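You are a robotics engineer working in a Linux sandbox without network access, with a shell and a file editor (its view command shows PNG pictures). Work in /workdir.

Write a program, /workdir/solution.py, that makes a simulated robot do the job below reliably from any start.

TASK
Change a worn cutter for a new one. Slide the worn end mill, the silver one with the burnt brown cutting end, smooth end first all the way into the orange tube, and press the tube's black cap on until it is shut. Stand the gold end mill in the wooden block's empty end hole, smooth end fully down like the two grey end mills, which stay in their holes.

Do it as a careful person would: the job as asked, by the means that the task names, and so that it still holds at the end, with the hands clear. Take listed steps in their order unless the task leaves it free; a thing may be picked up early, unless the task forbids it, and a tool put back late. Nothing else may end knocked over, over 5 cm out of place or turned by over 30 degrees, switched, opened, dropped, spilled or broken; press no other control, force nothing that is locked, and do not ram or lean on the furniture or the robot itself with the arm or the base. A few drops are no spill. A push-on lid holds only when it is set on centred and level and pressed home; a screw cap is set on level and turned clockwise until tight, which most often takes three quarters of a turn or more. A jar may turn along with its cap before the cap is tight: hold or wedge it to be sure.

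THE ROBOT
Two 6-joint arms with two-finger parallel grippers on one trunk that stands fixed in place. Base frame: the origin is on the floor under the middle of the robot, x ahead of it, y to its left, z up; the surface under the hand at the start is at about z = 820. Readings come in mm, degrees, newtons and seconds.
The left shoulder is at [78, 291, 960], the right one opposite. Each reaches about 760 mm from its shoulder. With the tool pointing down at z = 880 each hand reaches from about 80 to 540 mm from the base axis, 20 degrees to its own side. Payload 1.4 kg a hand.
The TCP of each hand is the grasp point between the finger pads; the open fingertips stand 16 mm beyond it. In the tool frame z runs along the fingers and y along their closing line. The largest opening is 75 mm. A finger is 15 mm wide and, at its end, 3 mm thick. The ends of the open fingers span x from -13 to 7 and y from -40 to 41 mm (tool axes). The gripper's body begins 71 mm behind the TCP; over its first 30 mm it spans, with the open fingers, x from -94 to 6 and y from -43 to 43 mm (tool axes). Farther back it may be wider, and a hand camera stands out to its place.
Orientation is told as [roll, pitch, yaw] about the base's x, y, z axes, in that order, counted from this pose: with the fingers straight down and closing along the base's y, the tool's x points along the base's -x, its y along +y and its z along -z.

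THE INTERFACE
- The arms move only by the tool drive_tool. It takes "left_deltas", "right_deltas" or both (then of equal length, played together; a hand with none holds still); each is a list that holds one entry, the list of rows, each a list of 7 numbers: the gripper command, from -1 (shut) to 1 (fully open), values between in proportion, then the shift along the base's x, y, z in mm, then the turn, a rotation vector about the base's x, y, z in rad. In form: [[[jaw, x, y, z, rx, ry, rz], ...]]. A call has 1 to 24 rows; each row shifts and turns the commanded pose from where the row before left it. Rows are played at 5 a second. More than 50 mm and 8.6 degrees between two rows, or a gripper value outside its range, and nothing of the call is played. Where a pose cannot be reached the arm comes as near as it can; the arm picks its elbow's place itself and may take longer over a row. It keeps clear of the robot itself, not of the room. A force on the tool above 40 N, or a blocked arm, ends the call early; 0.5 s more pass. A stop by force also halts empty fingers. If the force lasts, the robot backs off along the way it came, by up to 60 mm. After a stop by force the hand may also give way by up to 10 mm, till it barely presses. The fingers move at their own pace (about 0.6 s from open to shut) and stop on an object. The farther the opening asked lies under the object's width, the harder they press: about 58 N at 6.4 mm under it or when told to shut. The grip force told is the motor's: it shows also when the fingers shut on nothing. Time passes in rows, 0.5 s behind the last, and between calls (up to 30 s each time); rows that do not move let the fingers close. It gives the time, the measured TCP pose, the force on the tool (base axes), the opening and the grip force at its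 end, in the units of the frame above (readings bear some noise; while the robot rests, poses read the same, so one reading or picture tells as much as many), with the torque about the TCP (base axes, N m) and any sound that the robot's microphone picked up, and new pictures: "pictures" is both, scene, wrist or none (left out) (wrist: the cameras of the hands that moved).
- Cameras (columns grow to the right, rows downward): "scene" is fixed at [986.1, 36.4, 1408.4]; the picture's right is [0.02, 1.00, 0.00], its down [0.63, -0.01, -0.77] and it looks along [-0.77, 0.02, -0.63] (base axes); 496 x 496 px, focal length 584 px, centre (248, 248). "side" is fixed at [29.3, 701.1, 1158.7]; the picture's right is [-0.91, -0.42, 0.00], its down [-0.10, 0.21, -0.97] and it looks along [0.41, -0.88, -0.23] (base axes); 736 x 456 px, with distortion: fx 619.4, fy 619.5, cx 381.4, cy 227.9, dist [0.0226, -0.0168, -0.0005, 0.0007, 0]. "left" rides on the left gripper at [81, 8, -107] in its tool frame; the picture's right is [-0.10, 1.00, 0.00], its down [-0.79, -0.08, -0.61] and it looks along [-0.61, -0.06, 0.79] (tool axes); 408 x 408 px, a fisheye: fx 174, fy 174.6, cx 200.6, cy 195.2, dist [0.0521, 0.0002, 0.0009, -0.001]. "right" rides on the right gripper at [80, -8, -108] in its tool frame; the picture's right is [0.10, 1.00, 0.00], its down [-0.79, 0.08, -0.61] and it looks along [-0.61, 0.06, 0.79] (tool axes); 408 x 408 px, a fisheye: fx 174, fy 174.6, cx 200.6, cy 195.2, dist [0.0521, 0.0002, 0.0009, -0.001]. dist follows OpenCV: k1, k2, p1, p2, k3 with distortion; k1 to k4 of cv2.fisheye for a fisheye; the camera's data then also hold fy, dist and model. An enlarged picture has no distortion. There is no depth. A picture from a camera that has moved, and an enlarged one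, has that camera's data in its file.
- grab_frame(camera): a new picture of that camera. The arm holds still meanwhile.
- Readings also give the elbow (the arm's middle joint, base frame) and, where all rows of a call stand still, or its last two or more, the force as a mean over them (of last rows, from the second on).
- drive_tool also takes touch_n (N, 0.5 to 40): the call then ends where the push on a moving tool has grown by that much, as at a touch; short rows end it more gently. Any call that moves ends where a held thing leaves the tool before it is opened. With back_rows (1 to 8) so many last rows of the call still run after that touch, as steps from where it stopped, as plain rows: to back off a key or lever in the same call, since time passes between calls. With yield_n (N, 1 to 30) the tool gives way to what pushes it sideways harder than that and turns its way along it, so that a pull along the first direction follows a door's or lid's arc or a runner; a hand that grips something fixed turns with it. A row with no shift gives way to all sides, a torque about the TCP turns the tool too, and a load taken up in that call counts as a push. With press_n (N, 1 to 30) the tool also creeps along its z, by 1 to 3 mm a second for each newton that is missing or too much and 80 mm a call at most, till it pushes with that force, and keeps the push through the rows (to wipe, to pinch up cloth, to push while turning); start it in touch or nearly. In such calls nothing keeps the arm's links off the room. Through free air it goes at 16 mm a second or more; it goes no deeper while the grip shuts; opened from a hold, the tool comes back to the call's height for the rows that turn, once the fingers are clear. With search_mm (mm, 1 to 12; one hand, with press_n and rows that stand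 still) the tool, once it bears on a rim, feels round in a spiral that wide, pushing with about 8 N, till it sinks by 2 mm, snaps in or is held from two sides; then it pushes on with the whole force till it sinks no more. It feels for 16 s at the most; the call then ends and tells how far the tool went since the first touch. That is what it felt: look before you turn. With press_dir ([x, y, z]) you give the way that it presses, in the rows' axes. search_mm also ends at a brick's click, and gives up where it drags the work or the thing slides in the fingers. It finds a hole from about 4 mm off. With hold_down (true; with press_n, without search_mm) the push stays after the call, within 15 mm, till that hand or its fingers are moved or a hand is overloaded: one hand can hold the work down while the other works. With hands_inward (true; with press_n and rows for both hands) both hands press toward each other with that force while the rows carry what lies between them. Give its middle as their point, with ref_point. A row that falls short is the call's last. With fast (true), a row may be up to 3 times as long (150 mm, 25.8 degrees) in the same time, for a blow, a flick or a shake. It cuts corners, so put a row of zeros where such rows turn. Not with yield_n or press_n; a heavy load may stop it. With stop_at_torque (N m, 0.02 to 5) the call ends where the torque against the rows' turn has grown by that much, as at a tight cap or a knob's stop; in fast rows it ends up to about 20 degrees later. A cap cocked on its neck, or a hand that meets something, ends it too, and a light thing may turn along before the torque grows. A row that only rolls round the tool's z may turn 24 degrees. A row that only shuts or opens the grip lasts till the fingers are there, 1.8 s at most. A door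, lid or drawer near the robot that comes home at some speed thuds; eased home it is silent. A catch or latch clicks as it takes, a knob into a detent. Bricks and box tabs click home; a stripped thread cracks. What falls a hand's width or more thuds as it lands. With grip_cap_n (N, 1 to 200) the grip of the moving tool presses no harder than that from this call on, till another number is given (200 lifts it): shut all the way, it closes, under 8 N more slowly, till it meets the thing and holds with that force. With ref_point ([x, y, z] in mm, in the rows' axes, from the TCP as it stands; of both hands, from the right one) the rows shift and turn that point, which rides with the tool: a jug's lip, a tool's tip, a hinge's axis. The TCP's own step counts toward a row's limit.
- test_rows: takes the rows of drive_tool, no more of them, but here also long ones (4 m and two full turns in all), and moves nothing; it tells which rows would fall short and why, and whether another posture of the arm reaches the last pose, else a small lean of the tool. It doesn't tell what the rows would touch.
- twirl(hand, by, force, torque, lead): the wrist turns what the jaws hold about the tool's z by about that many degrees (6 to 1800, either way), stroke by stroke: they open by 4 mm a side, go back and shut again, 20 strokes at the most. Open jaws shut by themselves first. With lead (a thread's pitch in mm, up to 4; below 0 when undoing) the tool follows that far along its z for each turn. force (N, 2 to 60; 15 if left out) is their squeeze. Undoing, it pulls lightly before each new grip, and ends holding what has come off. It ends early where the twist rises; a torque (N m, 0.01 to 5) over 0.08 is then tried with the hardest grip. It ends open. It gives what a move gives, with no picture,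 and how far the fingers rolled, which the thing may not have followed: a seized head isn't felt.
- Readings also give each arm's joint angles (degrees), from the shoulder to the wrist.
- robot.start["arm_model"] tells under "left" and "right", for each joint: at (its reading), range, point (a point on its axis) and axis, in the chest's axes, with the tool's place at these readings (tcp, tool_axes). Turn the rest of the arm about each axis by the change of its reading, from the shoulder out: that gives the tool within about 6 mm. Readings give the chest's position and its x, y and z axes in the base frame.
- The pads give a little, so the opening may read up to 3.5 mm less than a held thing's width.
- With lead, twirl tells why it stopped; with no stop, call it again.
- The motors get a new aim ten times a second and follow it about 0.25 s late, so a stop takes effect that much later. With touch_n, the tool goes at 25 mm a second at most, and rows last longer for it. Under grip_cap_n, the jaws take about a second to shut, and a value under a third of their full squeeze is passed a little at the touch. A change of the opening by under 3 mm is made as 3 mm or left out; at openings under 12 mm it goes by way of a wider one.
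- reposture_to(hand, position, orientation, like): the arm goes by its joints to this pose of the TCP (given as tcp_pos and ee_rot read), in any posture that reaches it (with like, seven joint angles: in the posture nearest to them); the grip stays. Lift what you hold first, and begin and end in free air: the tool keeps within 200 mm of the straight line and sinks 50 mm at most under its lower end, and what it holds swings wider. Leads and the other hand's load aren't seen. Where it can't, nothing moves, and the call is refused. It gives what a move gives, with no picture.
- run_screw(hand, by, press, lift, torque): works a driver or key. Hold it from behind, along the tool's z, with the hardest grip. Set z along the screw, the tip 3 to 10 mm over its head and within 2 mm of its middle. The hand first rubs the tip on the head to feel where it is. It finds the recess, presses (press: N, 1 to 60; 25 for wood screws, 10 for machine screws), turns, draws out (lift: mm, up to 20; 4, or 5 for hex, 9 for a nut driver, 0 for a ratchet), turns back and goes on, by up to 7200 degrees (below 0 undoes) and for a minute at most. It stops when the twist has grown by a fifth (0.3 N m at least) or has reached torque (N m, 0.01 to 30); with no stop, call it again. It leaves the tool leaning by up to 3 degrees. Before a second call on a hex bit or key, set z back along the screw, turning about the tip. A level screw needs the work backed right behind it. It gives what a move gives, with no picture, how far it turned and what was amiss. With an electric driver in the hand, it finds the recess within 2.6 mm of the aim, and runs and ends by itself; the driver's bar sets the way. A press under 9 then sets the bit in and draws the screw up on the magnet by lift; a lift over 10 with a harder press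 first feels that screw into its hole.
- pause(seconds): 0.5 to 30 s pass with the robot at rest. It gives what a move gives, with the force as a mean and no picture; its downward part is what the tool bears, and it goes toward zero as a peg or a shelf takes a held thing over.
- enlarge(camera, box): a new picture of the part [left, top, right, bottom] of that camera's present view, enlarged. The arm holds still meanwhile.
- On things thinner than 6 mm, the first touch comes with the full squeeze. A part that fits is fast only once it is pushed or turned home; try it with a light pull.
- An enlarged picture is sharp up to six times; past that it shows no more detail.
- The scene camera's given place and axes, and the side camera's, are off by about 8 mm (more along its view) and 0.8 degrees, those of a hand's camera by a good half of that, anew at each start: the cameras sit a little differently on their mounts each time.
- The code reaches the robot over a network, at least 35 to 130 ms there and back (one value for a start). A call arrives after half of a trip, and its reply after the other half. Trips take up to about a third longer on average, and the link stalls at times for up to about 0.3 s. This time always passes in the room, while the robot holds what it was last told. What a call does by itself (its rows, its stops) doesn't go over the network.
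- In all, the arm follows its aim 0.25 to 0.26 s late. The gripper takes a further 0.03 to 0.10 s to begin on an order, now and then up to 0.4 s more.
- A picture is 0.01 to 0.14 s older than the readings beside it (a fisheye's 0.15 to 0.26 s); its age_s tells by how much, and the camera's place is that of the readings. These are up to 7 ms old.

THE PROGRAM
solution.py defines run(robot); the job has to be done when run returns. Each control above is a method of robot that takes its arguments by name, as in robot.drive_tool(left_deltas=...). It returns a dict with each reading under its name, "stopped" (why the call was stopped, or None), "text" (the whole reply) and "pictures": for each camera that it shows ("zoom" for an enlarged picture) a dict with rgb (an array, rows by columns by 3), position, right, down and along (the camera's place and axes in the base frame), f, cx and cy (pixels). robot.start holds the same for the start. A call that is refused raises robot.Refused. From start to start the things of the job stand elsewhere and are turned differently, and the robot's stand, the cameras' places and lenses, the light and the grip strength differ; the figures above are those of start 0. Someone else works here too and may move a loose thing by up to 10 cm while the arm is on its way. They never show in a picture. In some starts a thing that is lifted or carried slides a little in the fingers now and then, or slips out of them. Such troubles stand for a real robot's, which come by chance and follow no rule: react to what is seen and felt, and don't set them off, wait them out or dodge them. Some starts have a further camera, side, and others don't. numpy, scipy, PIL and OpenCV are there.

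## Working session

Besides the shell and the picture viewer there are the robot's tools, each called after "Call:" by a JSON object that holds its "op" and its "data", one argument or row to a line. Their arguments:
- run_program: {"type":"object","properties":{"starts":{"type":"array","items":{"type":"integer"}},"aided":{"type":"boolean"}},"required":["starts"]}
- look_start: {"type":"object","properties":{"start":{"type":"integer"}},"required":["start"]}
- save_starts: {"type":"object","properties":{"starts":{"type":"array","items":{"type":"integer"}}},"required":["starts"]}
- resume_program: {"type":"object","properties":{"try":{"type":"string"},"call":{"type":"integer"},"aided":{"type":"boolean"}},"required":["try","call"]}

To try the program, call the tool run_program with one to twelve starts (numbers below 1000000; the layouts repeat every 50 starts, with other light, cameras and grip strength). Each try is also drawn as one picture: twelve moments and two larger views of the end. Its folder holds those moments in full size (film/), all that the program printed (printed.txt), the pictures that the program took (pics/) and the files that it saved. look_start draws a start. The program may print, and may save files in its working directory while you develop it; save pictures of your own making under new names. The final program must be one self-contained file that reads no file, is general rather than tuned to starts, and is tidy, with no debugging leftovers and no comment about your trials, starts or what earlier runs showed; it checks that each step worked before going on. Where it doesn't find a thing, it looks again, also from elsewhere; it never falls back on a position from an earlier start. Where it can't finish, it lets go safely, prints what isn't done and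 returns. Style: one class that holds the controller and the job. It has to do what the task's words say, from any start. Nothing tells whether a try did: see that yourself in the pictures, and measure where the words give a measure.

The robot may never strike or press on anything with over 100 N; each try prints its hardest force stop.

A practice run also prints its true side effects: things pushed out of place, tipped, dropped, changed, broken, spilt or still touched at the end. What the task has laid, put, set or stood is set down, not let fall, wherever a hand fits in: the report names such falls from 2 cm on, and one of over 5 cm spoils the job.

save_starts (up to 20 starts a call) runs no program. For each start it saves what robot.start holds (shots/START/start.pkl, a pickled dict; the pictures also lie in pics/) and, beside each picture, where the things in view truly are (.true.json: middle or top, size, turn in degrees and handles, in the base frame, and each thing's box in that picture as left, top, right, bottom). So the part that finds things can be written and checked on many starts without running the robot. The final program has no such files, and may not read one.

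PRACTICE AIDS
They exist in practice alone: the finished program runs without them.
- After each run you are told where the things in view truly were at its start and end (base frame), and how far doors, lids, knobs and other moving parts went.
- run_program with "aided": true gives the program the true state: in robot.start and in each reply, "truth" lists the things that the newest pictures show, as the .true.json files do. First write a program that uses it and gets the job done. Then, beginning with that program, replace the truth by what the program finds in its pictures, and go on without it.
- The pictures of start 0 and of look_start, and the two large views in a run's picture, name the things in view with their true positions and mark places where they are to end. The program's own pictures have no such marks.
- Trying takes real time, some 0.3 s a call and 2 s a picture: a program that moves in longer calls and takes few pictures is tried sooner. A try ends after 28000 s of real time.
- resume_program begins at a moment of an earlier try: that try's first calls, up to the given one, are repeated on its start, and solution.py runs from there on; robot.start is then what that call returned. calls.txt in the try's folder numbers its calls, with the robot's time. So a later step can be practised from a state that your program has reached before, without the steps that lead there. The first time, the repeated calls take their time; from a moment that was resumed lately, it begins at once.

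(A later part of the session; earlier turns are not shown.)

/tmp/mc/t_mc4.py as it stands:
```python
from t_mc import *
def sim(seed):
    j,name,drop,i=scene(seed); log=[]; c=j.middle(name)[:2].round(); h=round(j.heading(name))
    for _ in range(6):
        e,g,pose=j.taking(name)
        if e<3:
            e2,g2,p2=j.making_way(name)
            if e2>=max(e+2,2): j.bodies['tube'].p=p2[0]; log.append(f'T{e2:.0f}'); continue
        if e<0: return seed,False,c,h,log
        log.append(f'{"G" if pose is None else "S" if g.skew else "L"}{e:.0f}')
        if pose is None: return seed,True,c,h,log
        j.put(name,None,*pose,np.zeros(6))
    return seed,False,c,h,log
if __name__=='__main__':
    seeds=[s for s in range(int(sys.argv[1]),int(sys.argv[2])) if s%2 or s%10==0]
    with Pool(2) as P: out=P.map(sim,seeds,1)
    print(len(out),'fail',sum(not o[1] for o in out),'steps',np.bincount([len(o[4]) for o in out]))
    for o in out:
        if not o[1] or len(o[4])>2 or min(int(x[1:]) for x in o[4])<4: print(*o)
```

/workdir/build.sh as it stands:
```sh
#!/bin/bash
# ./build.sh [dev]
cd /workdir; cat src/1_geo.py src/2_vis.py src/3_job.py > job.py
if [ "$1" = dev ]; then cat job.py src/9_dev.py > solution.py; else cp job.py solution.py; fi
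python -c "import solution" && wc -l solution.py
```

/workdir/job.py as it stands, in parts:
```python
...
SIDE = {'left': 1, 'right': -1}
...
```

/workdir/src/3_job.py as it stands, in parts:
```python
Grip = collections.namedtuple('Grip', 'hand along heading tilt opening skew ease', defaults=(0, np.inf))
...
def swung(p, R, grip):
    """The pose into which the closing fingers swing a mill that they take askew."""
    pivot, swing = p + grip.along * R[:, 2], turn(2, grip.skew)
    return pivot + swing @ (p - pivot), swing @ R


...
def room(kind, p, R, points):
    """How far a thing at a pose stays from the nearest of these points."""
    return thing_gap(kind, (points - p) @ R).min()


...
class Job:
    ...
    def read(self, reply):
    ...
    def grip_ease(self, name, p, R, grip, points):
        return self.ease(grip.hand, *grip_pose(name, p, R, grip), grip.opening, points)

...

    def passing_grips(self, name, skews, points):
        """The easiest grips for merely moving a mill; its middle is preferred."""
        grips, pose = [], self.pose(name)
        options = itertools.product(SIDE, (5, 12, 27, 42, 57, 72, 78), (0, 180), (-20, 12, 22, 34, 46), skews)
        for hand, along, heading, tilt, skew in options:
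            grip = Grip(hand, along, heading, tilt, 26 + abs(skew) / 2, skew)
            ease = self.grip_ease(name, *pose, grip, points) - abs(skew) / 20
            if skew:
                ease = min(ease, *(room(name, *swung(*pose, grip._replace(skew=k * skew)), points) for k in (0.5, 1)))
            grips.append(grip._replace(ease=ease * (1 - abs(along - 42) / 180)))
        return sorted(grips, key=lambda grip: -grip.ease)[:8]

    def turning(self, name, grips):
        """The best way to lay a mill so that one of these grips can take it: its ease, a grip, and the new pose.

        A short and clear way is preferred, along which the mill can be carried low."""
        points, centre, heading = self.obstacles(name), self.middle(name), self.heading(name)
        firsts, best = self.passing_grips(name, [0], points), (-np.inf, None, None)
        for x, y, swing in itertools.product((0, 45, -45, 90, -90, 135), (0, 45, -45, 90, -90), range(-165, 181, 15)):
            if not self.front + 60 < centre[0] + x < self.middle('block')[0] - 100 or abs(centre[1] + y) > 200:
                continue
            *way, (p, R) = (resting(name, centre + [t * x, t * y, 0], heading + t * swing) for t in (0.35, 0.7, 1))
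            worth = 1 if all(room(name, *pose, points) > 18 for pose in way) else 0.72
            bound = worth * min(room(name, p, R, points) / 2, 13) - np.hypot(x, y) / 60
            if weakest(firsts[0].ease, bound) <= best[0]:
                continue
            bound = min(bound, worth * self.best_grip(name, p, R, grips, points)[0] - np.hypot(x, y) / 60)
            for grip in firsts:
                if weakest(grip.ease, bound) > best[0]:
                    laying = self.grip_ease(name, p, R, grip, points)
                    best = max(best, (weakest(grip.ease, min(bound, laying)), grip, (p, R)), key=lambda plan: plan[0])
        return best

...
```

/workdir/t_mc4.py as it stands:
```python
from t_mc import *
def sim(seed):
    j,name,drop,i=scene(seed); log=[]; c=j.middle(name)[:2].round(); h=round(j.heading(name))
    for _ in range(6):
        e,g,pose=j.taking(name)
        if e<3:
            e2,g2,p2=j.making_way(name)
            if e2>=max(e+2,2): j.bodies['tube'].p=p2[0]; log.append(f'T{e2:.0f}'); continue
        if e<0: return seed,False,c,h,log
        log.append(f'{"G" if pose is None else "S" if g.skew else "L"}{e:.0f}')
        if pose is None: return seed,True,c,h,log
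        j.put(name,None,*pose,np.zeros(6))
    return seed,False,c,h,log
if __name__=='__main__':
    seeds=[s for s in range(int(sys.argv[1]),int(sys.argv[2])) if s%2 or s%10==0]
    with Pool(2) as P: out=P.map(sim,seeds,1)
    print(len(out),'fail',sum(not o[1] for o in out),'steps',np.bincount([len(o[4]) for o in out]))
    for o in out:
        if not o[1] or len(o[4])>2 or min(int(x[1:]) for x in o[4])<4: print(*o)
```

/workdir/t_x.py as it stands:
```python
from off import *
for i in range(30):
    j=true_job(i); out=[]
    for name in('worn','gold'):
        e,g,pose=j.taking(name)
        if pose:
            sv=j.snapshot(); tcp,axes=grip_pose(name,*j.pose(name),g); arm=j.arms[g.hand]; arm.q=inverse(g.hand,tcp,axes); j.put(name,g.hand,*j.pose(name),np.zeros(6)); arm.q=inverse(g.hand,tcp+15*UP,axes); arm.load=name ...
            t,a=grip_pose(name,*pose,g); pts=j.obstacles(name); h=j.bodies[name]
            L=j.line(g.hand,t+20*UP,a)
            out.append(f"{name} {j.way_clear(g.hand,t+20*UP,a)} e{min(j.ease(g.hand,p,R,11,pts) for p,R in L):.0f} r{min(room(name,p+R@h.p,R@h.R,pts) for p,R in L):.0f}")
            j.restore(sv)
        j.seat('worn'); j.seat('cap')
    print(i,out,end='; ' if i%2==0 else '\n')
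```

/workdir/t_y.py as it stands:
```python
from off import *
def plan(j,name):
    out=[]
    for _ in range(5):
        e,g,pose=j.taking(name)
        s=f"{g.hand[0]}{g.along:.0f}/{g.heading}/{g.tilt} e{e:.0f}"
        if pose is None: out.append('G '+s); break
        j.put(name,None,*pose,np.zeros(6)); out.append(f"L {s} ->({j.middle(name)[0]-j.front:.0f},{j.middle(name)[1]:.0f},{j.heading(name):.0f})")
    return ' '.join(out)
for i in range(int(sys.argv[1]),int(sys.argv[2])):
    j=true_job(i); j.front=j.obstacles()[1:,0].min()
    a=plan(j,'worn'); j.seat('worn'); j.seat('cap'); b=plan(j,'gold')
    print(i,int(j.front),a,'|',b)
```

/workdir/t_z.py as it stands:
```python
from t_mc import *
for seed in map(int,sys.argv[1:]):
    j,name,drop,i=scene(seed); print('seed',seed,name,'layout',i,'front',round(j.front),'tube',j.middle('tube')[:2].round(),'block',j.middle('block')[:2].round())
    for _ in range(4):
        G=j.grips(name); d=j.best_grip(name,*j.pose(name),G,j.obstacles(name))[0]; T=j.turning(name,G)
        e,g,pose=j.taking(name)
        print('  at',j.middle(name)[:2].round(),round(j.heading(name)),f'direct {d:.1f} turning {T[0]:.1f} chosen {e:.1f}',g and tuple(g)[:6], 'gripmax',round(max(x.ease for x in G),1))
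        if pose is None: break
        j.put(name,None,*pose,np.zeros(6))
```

```bash
cd /workdir && export OMP_NUM_THREADS=1 && python - <<'E'
s=open('src/3_job.py').read()
i=s.index("    def passing_grips(self"); k=s.index("    def turning(self")
s=s[:i]+'''    def passing_grips(self, name, skews, points):
        """The easiest grips for merely moving a mill, some for each hand and way round; its middle is preferred."""
        easiest, pose = [], self.pose(name)
        for hand, heading in itertools.product(SIDE, (0, 180)):
            grips = []
            for along, tilt, skew in itertools.product((5, 12, 27, 42, 57, 72, 78), (-20, 12, 22, 34, 46), skews):
                grip = Grip(hand, along, heading, tilt, 26 + abs(skew) / 2, skew)
                ease = self.grip_ease(name, *pose, grip, points) - abs(skew) / 20
                for part in (0.5, 1) if skew else ():
                    ease = min(ease, room(name, *swung(*pose, grip._replace(skew=part * skew)), points))
                grips.append(grip._replace(ease=ease * (1 - abs(along - 42) / 180)))
            easiest += sorted(grips, key=lambda grip: -grip.ease)[:5]
        return sorted(easiest, key=lambda grip: -grip.ease)

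'''+s[k:]
open('src/3_job.py','w').write(s)
E
./build.sh dev; python t_z.py 175 539 623; timeout 570 python t_mc4.py 0 1400
```

```text
1757 solution.py
seed 175 gold layout 22 front 402 tube [545.  29.] block [720.  70.]
  at [629. 136.] 16 direct -57.0 turning -34.5 chosen 8.2 ('left', 42, 0, 34, 38.5, -25) gripmax 8.2
  at [522. 120.] -90 direct -57.7 turning 4.2 chosen 4.2 ('left', 57, 180, -20, 26.0, 0) gripmax 8.2
  at [478. 120.] -135 direct 3.8 turning 6.5 chosen 6.5 ('left', 42, 180, 34, 26.0, 0) gripmax 8.2
  at [522. 120.] 90 direct 5.8 turning 7.1 chosen 5.8 ('left', 75.0, 0, -20, 28, 0) gripmax 8.2
seed 539 gold layout 7 front 352 tube [501.   8.] block [670.  70.]
  at [361.  96.] -13 direct -56.7 turning 3.8 chosen 12.0 ('left', 42, 0, 12, 26.0, 0) gripmax 12.3
  at [472. 160.] -90 direct -52.4 turning 6.6 chosen 6.6 ('left', 5, 180, 12, 26.0, 0) gripmax 12.3
  at [472. 115.] 165 direct 7.2 turning 8.3 chosen 7.2 ('right', 75.0, 0, -30, 28, 0) gripmax 12.3
seed 623 gold layout 22 front 402 tube [545.  29.] block [720.  70.]
  at [586.  92.] 65 direct -57.0 turning -6.2 chosen 7.4 ('left', 78, 0, 34, 48.5, -45) gripmax 8.2
  at [522. 160.] -90 direct -57.7 turning 5.8 chosen 5.8 ('left', 27, 180, 12, 26.0, 0) gripmax 8.2
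  at [522. 160.] -135 direct 5.6 turning 7.0 chosen 5.6 ('left', 75.0, 0, -20, 28, 0) gripmax 8.2
840 fail 1 steps [  1  62 715  54   8]
51 True [558.  96.] 80 ['S9', 'L8', 'G8']
91 True [617. -24.] 105 ['S5', 'L7', 'G7']
101 True [562.  71.] -162 ['T8', 'L8', 'G11']
135 True [493.  25.] -5 ['T11', 'L11', 'L11', 'G11']
175 True [629. 136.] 16 ['S8', 'L4', 'L6', 'G6']
199 True [640. 142.] 48 ['S8', 'L8', 'G7']
217 True [612.  64.] -171 ['S4', 'L7', 'G6']
251 True [585. 281.] 134 ['S8', 'L8', 'G7']
261 True [516.  -0.] 164 ['T8', 'L8', 'G11']
275 True [599. -27.] 161 ['T7', 'S7', 'L9', 'G8']
295 True [568.  98.] -34 ['L6', 'L8', 'G7']
299 True [565. 110.] -101 ['S12', 'L8', 'G8']
323 False [633.  80.] -93 []
327 True [530.  33.] 51 ['S9', 'L8', 'G8']
451 True [583.  85.] -83 ['S8', 'L4', 'L6', 'G6']
455 True [637. 221.] 1 ['L8', 'L8', 'G7']
459 True [535. 103.] 103 ['L6', 'L9', 'G9']
469 True [475. 247.] 166 ['L12', 'L11', 'G11']
475 True [640. 159.] -28 ['L8', 'L8', 'G7']
539 True [361.  96.] -13 ['L12', 'L7', 'G7']
547 True [600.  98.] 172 ['S11', 'L10', 'G11']
563 True [633. -14.] -108 ['S5', 'L9', 'G8']
567 True [494. 215.] -139 ['L12', 'L8', 'G8']
591 True [481. 197.] -25 ['L12', 'L8', 'G9']
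599 True [544.  -6.] -54 ['L5', 'L7', 'G7']
623 True [586.  92.] 65 ['S7', 'L6', 'G6']
635 True [517.  90.] -164 ['S11', 'L9', 'G8']
639 True [575. 225.] -89 ['S8', 'L8', 'G7']
641 True [563.   6.] -170 ['T7', 'L7', 'G7']
690 True [364. 241.] 96 ['L9', 'L13', 'G12']
697 True [606.  55.] -170 ['T7', 'S7', 'L9', 'G8']
715 True [575.  35.] 76 ['S9', 'L8', 'G8']
723 True [585. 213.] -76 ['S8', 'L8', 'G7']
727 True [616. 261.] 140 ['S8', 'L8', 'G7']
759 True [538.  50.] -130 ['T8', 'S8', 'L6', 'G7']
767 True [542. -33.] -37 ['L5', 'L7', 'G8']
879 True [594.  60.] 24 ['S8', 'L4', 'L7', 'G7']
889 True [580. 139.] 163 ['L5', 'L8', 'G9']
891 True [587. 163.] -2 ['L5', 'L8', 'G8']
939 True [629.  60.] 68 ['S4', 'L9', 'G7']
1023 True [624.  27.] -91 ['S1', 'L9', 'G8']
1051 True [569. 178.] 68 ['S8', 'L8', 'G7']
1071 True [573. 280.] -17 ['S5', 'L8', 'G7']
1073 True [431.  44.] -176 ['L5', 'L8', 'G8']
1075 True [658. 207.] 93 ['S4', 'L8', 'G7']
1083 True [574. 191.] 32 ['L12', 'L9', 'G7']
1095 True [441. 191.] 9 ['L12', 'L11', 'G11']
1115 True [406. 232.] 3 ['L12', 'L11', 'G11']
1131 True [556.  49.] 19 ['L5', 'L7', 'G7']
1139 True [536.  93.] 53 ['S12', 'L10', 'G11']
1143 True [553. 119.] 76 ['S12', 'L10', 'G11']
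1163 True [531.  -2.] 160 ['T9', 'L9', 'G12']
1207 True [524.  35.] 23 ['L3', 'G8']
1211 True [606. 242.] 69 ['S11', 'L9', 'G10']
1235 True [534.  62.] -58 ['L5', 'L7', 'G8']
1267 True [595. 177.] -119 ['S12', 'L8', 'G7']
1275 True [523. 132.] -13 ['L5', 'L7', 'G8']
1277 True [640.  68.] -157 ['S4', 'L7', 'G6']
1323 True [525.  79.] 59 ['S4', 'L10', 'G11']
1347 True [584.  67.] -166 ['S10', 'L9', 'G8']
1371 True [595. 126.] -112 ['S8', 'L8', 'G7']
1375 True [621.  87.] 8 ['L8', 'L7', 'G7']
1383 True [518.  13.] -152 ['T8', 'S8', 'L8', 'G7']
1387 True [582. 168.] 65 ['S8', 'L8', 'G7']
```

```bash
cd /workdir && export OMP_NUM_THREADS=1 && (python t_y.py 0 30 > /tmp/a.txt & python t_x.py > /tmp/b.txt; wait; cat /tmp/a.txt; grep -o "worn False" /tmp/b.txt | wc -l; grep -o "gold False" /tmp/b.txt | wc -l); cp -r src old/src_v6
```

```text
0 302 L l42/180/12 e10 ->(86,100,165) G r80/0/-30 e9 | L l42/180/34 e10 ->(112,105,165) G r75/0/-20 e11
1 301 L l42/180/22 e10 ->(86,0,150) G r80/0/-30 e10 | L l42/180/22 e13 ->(158,50,150) G r75/0/-25 e12
2 402 L l42/180/34 e11 ->(132,55,90) G l80/0/-20 e11 | L l42/180/34 e9 ->(156,150,-135) G l75/0/-20 e8
3 302 L l42/180/12 e12 ->(132,55,150) G r80/0/-30 e14 | L l42/180/22 e11 ->(156,105,165) G r75/0/-25 e11
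4 402 L l42/180/34 e11 ->(132,5,150) G r80/0/-25 e11 | L l42/180/34 e9 ->(156,100,-135) G l75/0/-20 e8
5 402 L l42/180/34 e11 ->(132,5,150) G r80/0/-25 e11 | L l42/180/34 e9 ->(156,100,-135) G l75/0/-20 e8
6 402 L l42/180/34 e7 ->(86,95,90) G l80/0/-20 e7 | L l57/180/34 e8 ->(156,100,90) G l75/0/-20 e7
7 352 L l42/180/34 e9 ->(86,50,150) G r80/0/-25 e9 | L l72/180/34 e9 ->(112,100,165) G r75/0/-20 e9
8 352 L l42/180/22 e12 ->(131,5,150) G r80/0/-30 e14 | L l42/180/34 e11 ->(156,10,150) G r75/0/-20 e12
9 352 L r57/180/34 e12 ->(131,5,150) G r80/0/-30 e14 | L l42/180/34 e10 ->(110,100,165) G r75/0/-20 e9
10 352 L l42/180/22 e12 ->(131,5,150) G r80/0/-30 e14 | L l42/180/34 e11 ->(155,10,150) G r75/0/-20 e12
11 401 L l42/180/34 e11 ->(132,-45,150) G r80/0/-30 e12 | L l57/180/34 e8 ->(112,5,150) G r75/0/-20 e8
12 402 L l42/180/34 e11 ->(132,5,150) G r80/0/-25 e11 | L l42/180/34 e9 ->(156,100,-135) G l75/0/-20 e8
13 352 L r72/180/34 e8 ->(132,5,-75) G r80/0/-20 e14 | L l42/180/22 e9 ->(112,100,165) G r75/0/-20 e9
14 301 L l42/180/22 e10 ->(86,0,150) G r80/0/-30 e10 | L l72/180/34 e12 ->(158,50,150) G r75/0/-25 e12
15 302 L l42/180/22 e12 ->(132,100,165) G r80/0/-20 e13 | L l42/180/22 e11 ->(156,105,165) G r75/0/-25 e11
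16 302 L l42/180/12 e12 ->(132,5,150) G r80/0/-30 e14 | L l42/180/22 e12 ->(156,100,165) G r75/0/-25 e12
17 302 L l42/180/22 e10 ->(86,50,165) G r80/0/-30 e9 | L l78/180/34 e6 ->(156,100,165) G r75/0/-25 e11
18 352 L l42/180/34 e9 ->(86,50,150) G r80/0/-25 e9 | L l42/180/34 e10 ->(110,100,165) G r75/0/-20 e9
19 351 L l42/180/22 e12 ->(131,-45,150) G r80/0/-30 e14 | L l42/180/34 e11 ->(157,5,150) G r75/0/-30 e11
20 352 L l72/180/46 e6 ->(176,55,90) G l80/0/-20 e11 | L l42/180/22 e9 ->(156,105,90) G l75/0/-20 e8
21 402 L l42/180/34 e11 ->(132,55,90) G l80/0/-20 e11 | L l42/180/34 e9 ->(156,150,-135) G l75/0/-20 e8
22 402 L l42/180/34 e7 ->(86,95,90) G l80/0/-20 e7 | L l78/180/34 e7 ->(156,100,90) G l75/0/-20 e6
23 352 L r72/180/46 e6 ->(132,5,-75) G r80/0/-20 e14 | L l42/180/22 e9 ->(156,100,90) G l75/0/-20 e8
24 352 L l42/180/22 e12 ->(131,5,150) G r80/0/-30 e14 | L l42/180/34 e11 ->(156,10,150) G r75/0/-20 e12
25 352 L l5/180/12 e6 ->(132,55,75) G l80/0/-25 e8 | L l42/180/22 e9 ->(156,105,90) G l75/0/-20 e8
26 402 L l42/180/34 e9 ->(132,5,150) G r80/0/-25 e11 | L l42/180/34 e9 ->(156,100,90) G l75/0/-20 e8
27 302 L l42/180/12 e12 ->(132,5,150) G r80/0/-30 e14 | L l42/180/22 e12 ->(156,100,165) G r75/0/-25 e12
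28 302 L l42/180/12 e12 ->(132,5,150) G r80/0/-30 e14 | L l42/180/22 e12 ->(156,100,165) G r75/0/-25 e12
29 302 L l42/180/34 e12 ->(132,50,165) G r80/0/-30 e12 | L l42/180/22 e12 ->(156,100,165) G r75/0/-25 e12
4
6
```

Call:
{"op": "run_program", "data": {
  "starts": [280,282,283,284,285,286,287,288,289,304,311,326]
}}

```text
start 280: the program ran to its end; ended at 489 s after 286 calls; force stops 0; side effects: none; picture: runs/040_start280/film.png
truly, at the start (base frame, mm): worn 12 mm end mill middle [444.0, 100.0, 826.0], turned -90.0 degrees; tube top [565.0, -16.0, 824.0], turned 2.0 degrees; end mill tube middle [565.0, -16.0, 866.0], turned 2.0 degrees; 12 mm end mill middle [559.0, 150.0, 826.0], turned -90.0 degrees; fourth block hole top [720.0, 63.0, 828.0], turned -90.0 degrees; tool holder middle [462.0, 503.0, 1087.0], turned -90.0 degrees; tube cap middle [460.0, 10.0, 829.0], turned -90.0 degrees; tool holder middle [549.0, 511.0, 1082.0], turned -90.0 degrees; tool holder middle [654.0, 517.0, 1090.0], turned -90.0 degrees
truly, at the end (base frame, mm): worn 12 mm end mill middle [562.0, -16.0, 865.0], turned 52.0 degrees; tube top [564.0, -17.0, 824.0], turned -9.0 degrees; end mill tube middle [564.0, -17.0, 866.0], turned -9.0 degrees; 12 mm end mill middle [720.0, 63.0, 869.0], turned 106.0 degrees; fourth block hole top [720.0, 63.0, 828.0], turned -90.0 degrees; tool holder middle [462.0, 503.0, 1087.0], turned -90.0 degrees; tool holder middle [549.0, 511.0, 1082.0], turned -90.0 degrees
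truly, parts that move: bench scale tare button slides from 0 (shut) to 2 (open) mm: -0 at the start, -0 to -0 on the way, -0 at the end
Setback: the fingers have lost the gold.
Setback: the fingers have lost the gold.
Done.

start 282: the program ran to its end; ended at 525 s after 292 calls; force stops 0; side effects: none; picture: runs/040_start282/film.png
truly, at the start (base frame, mm): worn 12 mm end mill middle [393.0, 0.0, 826.0], turned -90.0 degrees; tube top [363.0, -160.0, 824.0], turned -108.0 degrees; end mill tube middle [363.0, -160.0, 866.0], turned -108.0 degrees; 12 mm end mill middle [509.0, 50.0, 826.0], turned -90.0 degrees; fourth block hole top [670.0, -37.0, 828.0], turned -90.0 degrees; tube cap middle [410.0, -90.0, 829.0], turned -90.0 degrees; tool holder middle [412.0, 403.0, 1087.0], turned -90.0 degrees; tool holder middle [499.0, 411.0, 1082.0], turned -90.0 degrees; collet middle [676.0, -240.0, 844.0], turned -90.0 degrees; 12 mm end mill middle [670.0, 77.0, 869.0], turned -90.0 degrees; 12 mm end mill middle [670.0, 1.0, 869.0], turned -50.0 degrees; collet middle [676.0, -292.0, 844.0], turned -90.0 degrees; collet nut middle [670.0, 220.0, 927.0], turned -90.0 degrees; end mill block middle [670.0, 20.0, 838.0], turned -90.0 degrees
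truly, at the end (base frame, mm): worn 12 mm end mill middle [365.0, -161.0, 865.0], turned -79.0 degrees; tube top [363.0, -160.0, 824.0], turned -108.0 degrees; end mill tube middle [363.0, -160.0, 866.0], turned -108.0 degrees; 12 mm end mill middle [670.0, -38.0, 869.0], turned 128.0 degrees; fourth block hole top [670.0, -37.0, 828.0], turned -90.0 degrees; tool holder middle [412.0, 403.0, 1087.0], turned -90.0 degrees; tube cap middle [363.0, -161.0, 906.0], turned -169.0 degrees; tool holder middle [499.0, 411.0, 1082.0], turned -90.0 degrees; tool holder middle [604.0, 417.0, 1090.0], turned -90.0 degrees
truly, parts that move: bench scale tare button slides from 0 (shut) to 2 (open) mm: -0 at the start, -0 to -0 on the way, -0 at the end
Done.

start 283: the program ran to its end; ended at 569 s after 302 calls; force stops 0; side effects: none; picture: runs/040_start283/film.png
truly, at the start (base frame, mm): worn 12 mm end mill middle [394.0, 100.0, 826.0], turned -90.0 degrees; tube top [474.0, -15.0, 824.0], turned -146.0 degrees; end mill tube middle [474.0, -15.0, 866.0], turned -146.0 degrees; 12 mm end mill middle [509.0, 150.0, 826.0], turned -90.0 degrees; fourth block hole top [670.0, 63.0, 828.0], turned -90.0 degrees; tube cap middle [410.0, 10.0, 829.0], turned -90.0 degrees; tool holder middle [412.0, 503.0, 1087.0], turned -90.0 degrees; tool holder middle [499.0, 511.0, 1082.0], turned -90.0 degrees; 12 mm end mill middle [670.0, 177.0, 869.0], turned -90.0 degrees; collet nut middle [670.0, 320.0, 927.0], turned -90.0 degrees; 12 mm end mill middle [670.0, 101.0, 869.0], turned -50.0 degrees; end mill block middle [670.0, 120.0, 838.0], turned -90.0 degrees; collet chuck middle [670.0, 320.0, 882.0], turned -90.0 degrees
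truly, at the end (base frame, mm): worn 12 mm end mill middle [472.0, -15.0, 865.0], turned 65.0 degrees; tube top [473.0, -14.0, 824.0], turned -146.0 degrees; end mill tube middle [473.0, -14.0, 866.0], turned -146.0 degrees; 12 mm end mill middle [671.0, 63.0, 869.0], turned 103.0 degrees; fourth block hole top [670.0, 63.0, 828.0], turned -90.0 degrees; tool holder middle [412.0, 503.0, 1087.0], turned -90.0 degrees; tool holder middle [499.0, 511.0, 1082.0], turned -90.0 degrees; tool holder middle [604.0, 517.0, 1090.0], turned -90.0 degrees
truly, parts that move: bench scale tare button slides from 0 (shut) to 2 (open) mm: -0 at the start, -0 to -0 on the way, -0 at the end; measure button slides from 0 (shut) to 4 (open) mm: -0 at the start, -0 to -0 on the way, -0 at the end
Done.

start 284: the program ran to its end; ended at 528 s after 304 calls; force stops 0; side effects: none; picture: runs/040_start284/film.png
truly, at the start (base frame, mm): worn 12 mm end mill middle [344.0, 50.0, 826.0], turned -90.0 degrees; tube top [445.0, 38.0, 824.0], turned 48.0 degrees; end mill tube middle [445.0, 38.0, 866.0], turned 48.0 degrees; 12 mm end mill middle [459.0, 100.0, 826.0], turned -90.0 degrees; fourth block hole top [620.0, 13.0, 828.0], turned -90.0 degrees; tube cap middle [360.0, -40.0, 829.0], turned -90.0 degrees; tool holder middle [362.0, 453.0, 1087.0], turned -90.0 degrees; 12 mm end mill middle [620.0, 51.0, 869.0], turned -50.0 degrees; 12 mm end mill middle [620.0, 127.0, 869.0], turned -90.0 degrees; tool holder middle [449.0, 461.0, 1082.0], turned -90.0 degrees; collet middle [626.0, -190.0, 844.0], turned -90.0 degrees; collet nut middle [620.0, 270.0, 927.0], turned -90.0 degrees; end mill block middle [620.0, 70.0, 838.0], turned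 -90.0 degrees; collet middle [626.0, -242.0, 844.0], turned -90.0 degrees; collet chuck middle [620.0, 270.0, 882.0], turned -90.0 degrees; collet middle [626.0, -294.0, 844.0], turned -90.0 degrees
truly, at the end (base frame, mm): worn 12 mm end mill middle [443.0, 36.0, 865.0], turned 119.0 degrees; tube top [444.0, 38.0, 824.0], turned 48.0 degrees; end mill tube middle [444.0, 38.0, 866.0], turned 48.0 degrees; 12 mm end mill middle [621.0, 12.0, 869.0], turned 128.0 degrees; fourth block hole top [620.0, 13.0, 828.0], turned -90.0 degrees; tool holder middle [362.0, 453.0, 1087.0], turned -90.0 degrees; tool holder middle [449.0, 461.0, 1082.0], turned -90.0 degrees; tool holder middle [554.0, 467.0, 1090.0], turned -90.0 degrees
truly, parts that move: bench scale tare button slides from 0 (shut) to 2 (open) mm: -0 at the start, -0 to -0 on the way, -0 at the end
Done.

start 285: the program ran to its end; ended at 564 s after 290 calls; force stops 0; side effects: none; picture: runs/040_start285/film.png
truly, at the start (base frame, mm): worn 12 mm end mill middle [344.0, 100.0, 826.0], turned -90.0 degrees; tube top [437.0, -112.0, 824.0], turned 26.0 degrees; end mill tube middle [437.0, -112.0, 866.0], turned 26.0 degrees; 12 mm end mill middle [459.0, 150.0, 826.0], turned -90.0 degrees; fourth block hole top [620.0, 63.0, 828.0], turned -90.0 degrees; tube cap middle [360.0, 10.0, 829.0], turned -90.0 degrees; collet middle [626.0, -140.0, 844.0], turned -90.0 degrees; collet middle [626.0, -192.0, 844.0], turned -90.0 degrees; collet middle [626.0, -244.0, 844.0], turned -90.0 degrees; 12 mm end mill middle [620.0, 101.0, 869.0], turned -50.0 degrees; 12 mm end mill middle [620.0, 177.0, 869.0], turned -90.0 degrees; collet tray middle [650.0, -190.0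, 829.0], turned -88.0 degrees; end mill block middle [620.0, 120.0, 838.0], turned -90.0 degrees; tool holder middle [362.0, 503.0, 1087.0], turned -90.0 degrees; collet middle [676.0, -140.0, 844.0], turned -90.0 degrees; collet nut middle [620.0, 320.0, 927.0], turned -90.0 degrees
truly, at the end (base frame, mm): worn 12 mm end mill middle [540.0, -170.0, 826.0], turned 174.0 degrees; tube top [437.0, -112.0, 824.0], turned 26.0 degrees; end mill tube middle [437.0, -112.0, 866.0], turned 26.0 degrees; 12 mm end mill middle [459.0, 150.0, 826.0], turned -90.0 degrees; fourth block hole top [620.0, 63.0, 828.0], turned -90.0 degrees; tool holder middle [362.0, 503.0, 1087.0], turned -90.0 degrees; tool holder middle [449.0, 511.0, 1082.0], turned -90.0 degrees; tool holder middle [554.0, 517.0, 1090.0], turned -90.0 degrees
truly, parts that move: bench scale tare button slides from 0 (shut) to 2 (open) mm: -0 at the start, -0 to -0 on the way, -0 at the end; measure button slides from 0 (shut) to 4 (open) mm: -0 at the start, -0 to -0 on the way, -0 at the end; runout button slides from 0 (shut) to 4 (open) mm: -0 at the start, -0 to -0 on the way, -0 at the end; cool button slides from 0 (shut) to 4 (open) mm: -0 at the start, -0 to -0 on the way, -0 at the end; main switch turns from 0 (shut) to 90 (open) degrees: 90 at the start, 90 to 90 on the way, 90 at the end
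Setback: the right camera does not see its fingers.
Setback: the worn has shifted in the fingers.
Setback: the fingers have lost the worn.
Setback: the fingers have lost the worn.
Setback: the fingers did not get the worn.
Setback: the fingers did not get the worn.
Setback: the fingers did not get the worn.
Setback: the fingers have lost the worn.
Setback: the fingers have lost the worn.
Not done: stowing the worn end mill in the tube; shutting the tube; standing the gold end mill in the block.

start 286: the program ran to its end; ended at 505 s after 285 calls; force stops 0; side effects: none; picture: runs/040_start286/film.png
truly, at the start (base frame, mm): worn 12 mm end mill middle [394.0, 50.0, 826.0], turned -90.0 degrees; tube top [506.0, -19.0, 824.0], turned -144.0 degrees; end mill tube middle [506.0, -19.0, 866.0], turned -144.0 degrees; 12 mm end mill middle [508.0, 100.0, 826.0], turned -90.0 degrees; fourth block hole top [670.0, 13.0, 828.0], turned -90.0 degrees; tool holder middle [412.0, 453.0, 1087.0], turned -90.0 degrees; tool holder middle [499.0, 461.0, 1082.0], turned -90.0 degrees; tube cap middle [410.0, -40.0, 829.0], turned -90.0 degrees; tool holder middle [604.0, 467.0, 1090.0], turned -90.0 degrees
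truly, at the end (base frame, mm): worn 12 mm end mill middle [504.0, -19.0, 865.0], turned 137.0 degrees; tube top [506.0, -19.0, 824.0], turned -144.0 degrees; end mill tube middle [505.0, -19.0, 866.0], turned -144.0 degrees; 12 mm end mill middle [671.0, 12.0, 869.0], turned 152.0 degrees; fourth block hole top [670.0, 13.0, 828.0], turned -90.0 degrees; tool holder middle [412.0, 453.0, 1087.0], turned -90.0 degrees; tool holder middle [499.0, 461.0, 1082.0], turned -90.0 degrees
truly, parts that move: bench scale tare button slides from 0 (shut) to 2 (open) mm: -0 at the start, -0 to -0 on the way, -0 at the end; measure button slides from 0 (shut) to 4 (open) mm: -0 at the start, -0 to -0 on the way, -0 at the end; runout button slides from 0 (shut) to 4 (open) mm: -0 at the start, -0 to -0 on the way, -0 at the end
Done.

start 287: the program ran to its end; ended at 498 s after 293 calls; force stops 0; side effects: none; picture: runs/040_start287/film.png
truly, at the start (base frame, mm): worn 12 mm end mill middle [394.0, 50.0, 826.0], turned -90.0 degrees; tube top [486.0, -65.0, 824.0], turned 148.0 degrees; end mill tube middle [486.0, -65.0, 866.0], turned 148.0 degrees; 12 mm end mill middle [509.0, 100.0, 826.0], turned -90.0 degrees; fourth block hole top [670.0, 13.0, 828.0], turned -90.0 degrees; tube cap middle [410.0, -40.0, 829.0], turned -90.0 degrees; tool holder middle [412.0, 453.0, 1087.0], turned -90.0 degrees; tool holder middle [499.0, 461.0, 1082.0], turned -90.0 degrees; collet nut middle [670.0, 270.0, 927.0], turned -90.0 degrees; 12 mm end mill middle [670.0, 127.0, 869.0], turned -90.0 degrees; 12 mm end mill middle [670.0, 51.0, 869.0], turned -50.0 degrees; collet chuck middle [670.0, 270.0, 882.0], turned -90.0 degrees; end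 mill block middle [670.0, 70.0, 838.0], turned -90.0 degrees; collet middle [676.0, -190.0, 844.0], turned -90.0 degrees; collet middle [676.0, -242.0, 844.0], turned -90.0 degrees; tool holder middle [604.0, 467.0, 1090.0], turned -90.0 degrees
truly, at the end (base frame, mm): worn 12 mm end mill middle [487.0, -67.0, 865.0], turned 141.0 degrees; tube top [485.0, -66.0, 824.0], turned 148.0 degrees; end mill tube middle [485.0, -66.0, 866.0], turned 148.0 degrees; 12 mm end mill middle [670.0, 14.0, 869.0], turned 154.0 degrees; fourth block hole top [670.0, 13.0, 828.0], turned -90.0 degrees; tool holder middle [604.0, 467.0, 1090.0], turned -90.0 degrees
truly, parts that move: bench scale tare button slides from 0 (shut) to 2 (open) mm: -0 at the start, -0 to -0 on the way, -0 at the end; main switch turns from 0 (shut) to 90 (open) degrees: 90 at the start, 90 to 90 on the way, 90 at the end
Done.

start 288: the program ran to its end; ended at 621 s after 336 calls; force stops 0; side effects: none; picture: runs/040_start288/film.png
truly, at the start (base frame, mm): worn 12 mm end mill middle [394.0, 50.0, 826.0], turned -90.0 degrees; tube top [504.0, -63.0, 824.0], turned -20.0 degrees; end mill tube middle [504.0, -63.0, 866.0], turned -20.0 degrees; 12 mm end mill middle [509.0, 100.0, 826.0], turned -90.0 degrees; fourth block hole top [670.0, 13.0, 828.0], turned -90.0 degrees; tube cap middle [410.0, -40.0, 829.0], turned -90.0 degrees; tool holder middle [412.0, 453.0, 1087.0], turned -90.0 degrees; collet middle [676.0, -190.0, 844.0], turned -90.0 degrees; collet middle [676.0, -242.0, 844.0], turned -90.0 degrees; tool holder middle [499.0, 461.0, 1082.0], turned -90.0 degrees; collet middle [676.0, -294.0, 844.0], turned -90.0 degrees
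truly, at the end (base frame, mm): worn 12 mm end mill middle [502.0, -64.0, 865.0], turned 18.0 degrees; tube top [504.0, -63.0, 824.0], turned -20.0 degrees; end mill tube middle [504.0, -63.0, 866.0], turned -20.0 degrees; 12 mm end mill middle [669.0, 13.0, 869.0], turned 92.0 degrees; fourth block hole top [670.0, 13.0, 828.0], turned -90.0 degrees; tool holder middle [412.0, 453.0, 1087.0], turned -90.0 degrees; tool holder middle [499.0, 461.0, 1082.0], turned -90.0 degrees
truly, parts that move: bench scale tare button slides from 0 (shut) to 2 (open) mm: -0 at the start, -0 to -0 on the way, -0 at the end; measure button slides from 0 (shut) to 4 (open) mm: -0 at the start, -0 to -0 on the way, -0 at the end; main switch turns from 0 (shut) to 90 (open) degrees: 90 at the start, 90 to 90 on the way, 90 at the end
Setback: the fingers have lost the gold.
Done.

start 289: the program ran to its end; ended at 469 s after 263 calls; force stops 0; side effects: none; picture: runs/040_start289/film.png
truly, at the start (base frame, mm): worn 12 mm end mill middle [344.0, 50.0, 826.0], turned -90.0 degrees; tube top [335.0, -96.0, 824.0], turned 92.0 degrees; end mill tube middle [335.0, -96.0, 866.0], turned 92.0 degrees; 12 mm end mill middle [459.0, 100.0, 826.0], turned -90.0 degrees; fourth block hole top [620.0, 13.0, 828.0], turned -90.0 degrees; tube cap middle [360.0, -40.0, 829.0], turned -90.0 degrees; tool holder middle [362.0, 453.0, 1087.0], turned -90.0 degrees; collet middle [626.0, -190.0, 844.0], turned -90.0 degrees; collet middle [626.0, -242.0, 844.0], turned -90.0 degrees; 12 mm end mill middle [620.0, 127.0, 869.0], turned -90.0 degrees; 12 mm end mill middle [620.0, 51.0, 869.0], turned -50.0 degrees; collet middle [626.0, -294.0, 844.0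], turned -90.0 degrees; tool holder middle [449.0, 461.0, 1082.0], turned -90.0 degrees; end mill block middle [620.0, 70.0, 838.0], turned -90.0 degrees; collet nut middle [620.0, 270.0, 927.0], turned -90.0 degrees; collet tray middle [650.0, -240.0, 829.0], turned -88.0 degrees
truly, at the end (base frame, mm): worn 12 mm end mill middle [334.0, -94.0, 865.0], turned 129.0 degrees; tube top [334.0, -95.0, 824.0], turned 93.0 degrees; end mill tube middle [334.0, -95.0, 866.0], turned 93.0 degrees; 12 mm end mill middle [621.0, 13.0, 869.0], turned 125.0 degrees; fourth block hole top [620.0, 13.0, 828.0], turned -90.0 degrees; tool holder middle [362.0, 453.0, 1087.0], turned -90.0 degrees; tool holder middle [449.0, 461.0, 1082.0], turned -90.0 degrees; tube cap middle [334.0, -95.0, 906.0], turned -39.0 degrees; tool holder middle [554.0, 467.0, 1090.0], turned -90.0 degrees
truly, parts that move: bench scale tare button slides from 0 (shut) to 2 (open) mm: -0 at the start, -0 to -0 on the way, -0 at the end; measure button slides from 0 (shut) to 4 (open) mm: -0 at the start, -0 to -0 on the way, -0 at the end; runout button slides from 0 (shut) to 4 (open) mm: -0 at the start, -0 to -0 on the way, -0 at the end; main switch turns from 0 (shut) to 90 (open) degrees: 90 at the start, 90 to 90 on the way, 90 at the end
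Done.

start 304: the program ran to its end; ended at 498 s after 286 calls; force stops 0; side effects: none; picture: runs/040_start304/film.png
truly, at the start (base frame, mm): worn 12 mm end mill middle [444.0, 50.0, 826.0], turned -90.0 degrees; tube top [472.0, -153.0, 824.0], turned -133.0 degrees; end mill tube middle [472.0, -153.0, 866.0], turned -133.0 degrees; 12 mm end mill middle [559.0, 100.0, 826.0], turned -90.0 degrees; fourth block hole top [720.0, 13.0, 828.0], turned -90.0 degrees; tool holder middle [462.0, 453.0, 1087.0], turned -90.0 degrees; tool holder middle [549.0, 461.0, 1082.0], turned -90.0 degrees; tube cap middle [460.0, -40.0, 829.0], turned -90.0 degrees; tool holder middle [654.0, 467.0, 1090.0], turned -90.0 degrees
truly, at the end (base frame, mm): worn 12 mm end mill middle [471.0, -152.0, 865.0], turned -63.0 degrees; tube top [472.0, -153.0, 824.0], turned -133.0 degrees; end mill tube middle [472.0, -153.0, 866.0], turned -133.0 degrees; 12 mm end mill middle [720.0, 14.0, 869.0], turned 62.0 degrees; fourth block hole top [720.0, 13.0, 828.0], turned -90.0 degrees; tool holder middle [462.0, 453.0, 1087.0], turned -90.0 degrees; tool holder middle [549.0, 461.0, 1082.0], turned -90.0 degrees; tube cap middle [472.0, -153.0, 906.0], turned -100.0 degrees
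truly, parts that move: bench scale tare button slides from 0 (shut) to 2 (open) mm: -0 at the start, -0 to -0 on the way, -0 at the end
Done.

start 311: the program ran to its end; ended at 520 s after 293 calls; force stops 0; side effects: none; picture: runs/040_start311/film.png
truly, at the start (base frame, mm): worn 12 mm end mill middle [443.0, 0.0, 826.0], turned -90.0 degrees; tube top [461.0, -131.0, 824.0], turned -93.0 degrees; end mill tube middle [461.0, -131.0, 866.0], turned -93.0 degrees; 12 mm end mill middle [559.0, 50.0, 826.0], turned -90.0 degrees; fourth block hole top [720.0, -37.0, 828.0], turned -90.0 degrees; tube cap middle [460.0, -90.0, 829.0], turned -90.0 degrees; tool holder middle [462.0, 403.0, 1087.0], turned -90.0 degrees; tool holder middle [549.0, 411.0, 1082.0], turned -90.0 degrees
truly, at the end (base frame, mm): worn 12 mm end mill middle [460.0, -132.0, 865.0], turned 126.0 degrees; tube top [461.0, -131.0, 824.0], turned -93.0 degrees; end mill tube middle [461.0, -131.0, 866.0], turned -93.0 degrees; 12 mm end mill middle [721.0, -37.0, 869.0], turned 137.0 degrees; fourth block hole top [720.0, -37.0, 828.0], turned -90.0 degrees; tool holder middle [462.0, 403.0, 1087.0], turned -90.0 degrees; tool holder middle [549.0, 411.0, 1082.0], turned -90.0 degrees; tube cap middle [461.0, -131.0, 906.0], turned -157.0 degrees
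truly, parts that move: bench scale tare button slides from 0 (shut) to 2 (open) mm: -0 at the start, -0 to -0 on the way, -0 at the end
Done.

start 326: the program ran to its end; ended at 535 s after 294 calls; force stops 0; side effects: none; picture: runs/040_start326/film.png
truly, at the start (base frame, mm): worn 12 mm end mill middle [444.0, 50.0, 826.0], turned -90.0 degrees; tube top [564.0, -56.0, 824.0], turned 152.0 degrees; end mill tube middle [564.0, -56.0, 866.0], turned 152.0 degrees; 12 mm end mill middle [558.0, 100.0, 826.0], turned -90.0 degrees; fourth block hole top [720.0, 13.0, 828.0], turned -90.0 degrees; tube cap middle [460.0, -40.0, 829.0], turned -90.0 degrees; tool holder middle [462.0, 453.0, 1087.0], turned -90.0 degrees; tool holder middle [549.0, 461.0, 1082.0], turned -90.0 degrees; 12 mm end mill middle [720.0, 127.0, 869.0], turned -90.0 degrees
truly, at the end (base frame, mm): worn 12 mm end mill middle [564.0, -56.0, 865.0], turned 144.0 degrees; tube top [562.0, -57.0, 824.0], turned 151.0 degrees; end mill tube middle [562.0, -57.0, 866.0], turned 151.0 degrees; 12 mm end mill middle [720.0, 13.0, 869.0], turned 91.0 degrees; fourth block hole top [720.0, 13.0, 828.0], turned -90.0 degrees; tool holder middle [462.0, 453.0, 1087.0], turned -90.0 degrees
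truly, parts that move: bench scale tare button slides from 0 (shut) to 2 (open) mm: -0 at the start, -0 to -0 on the way, -0 at the end
Setback: the fingers have lost the worn.
Done.
```

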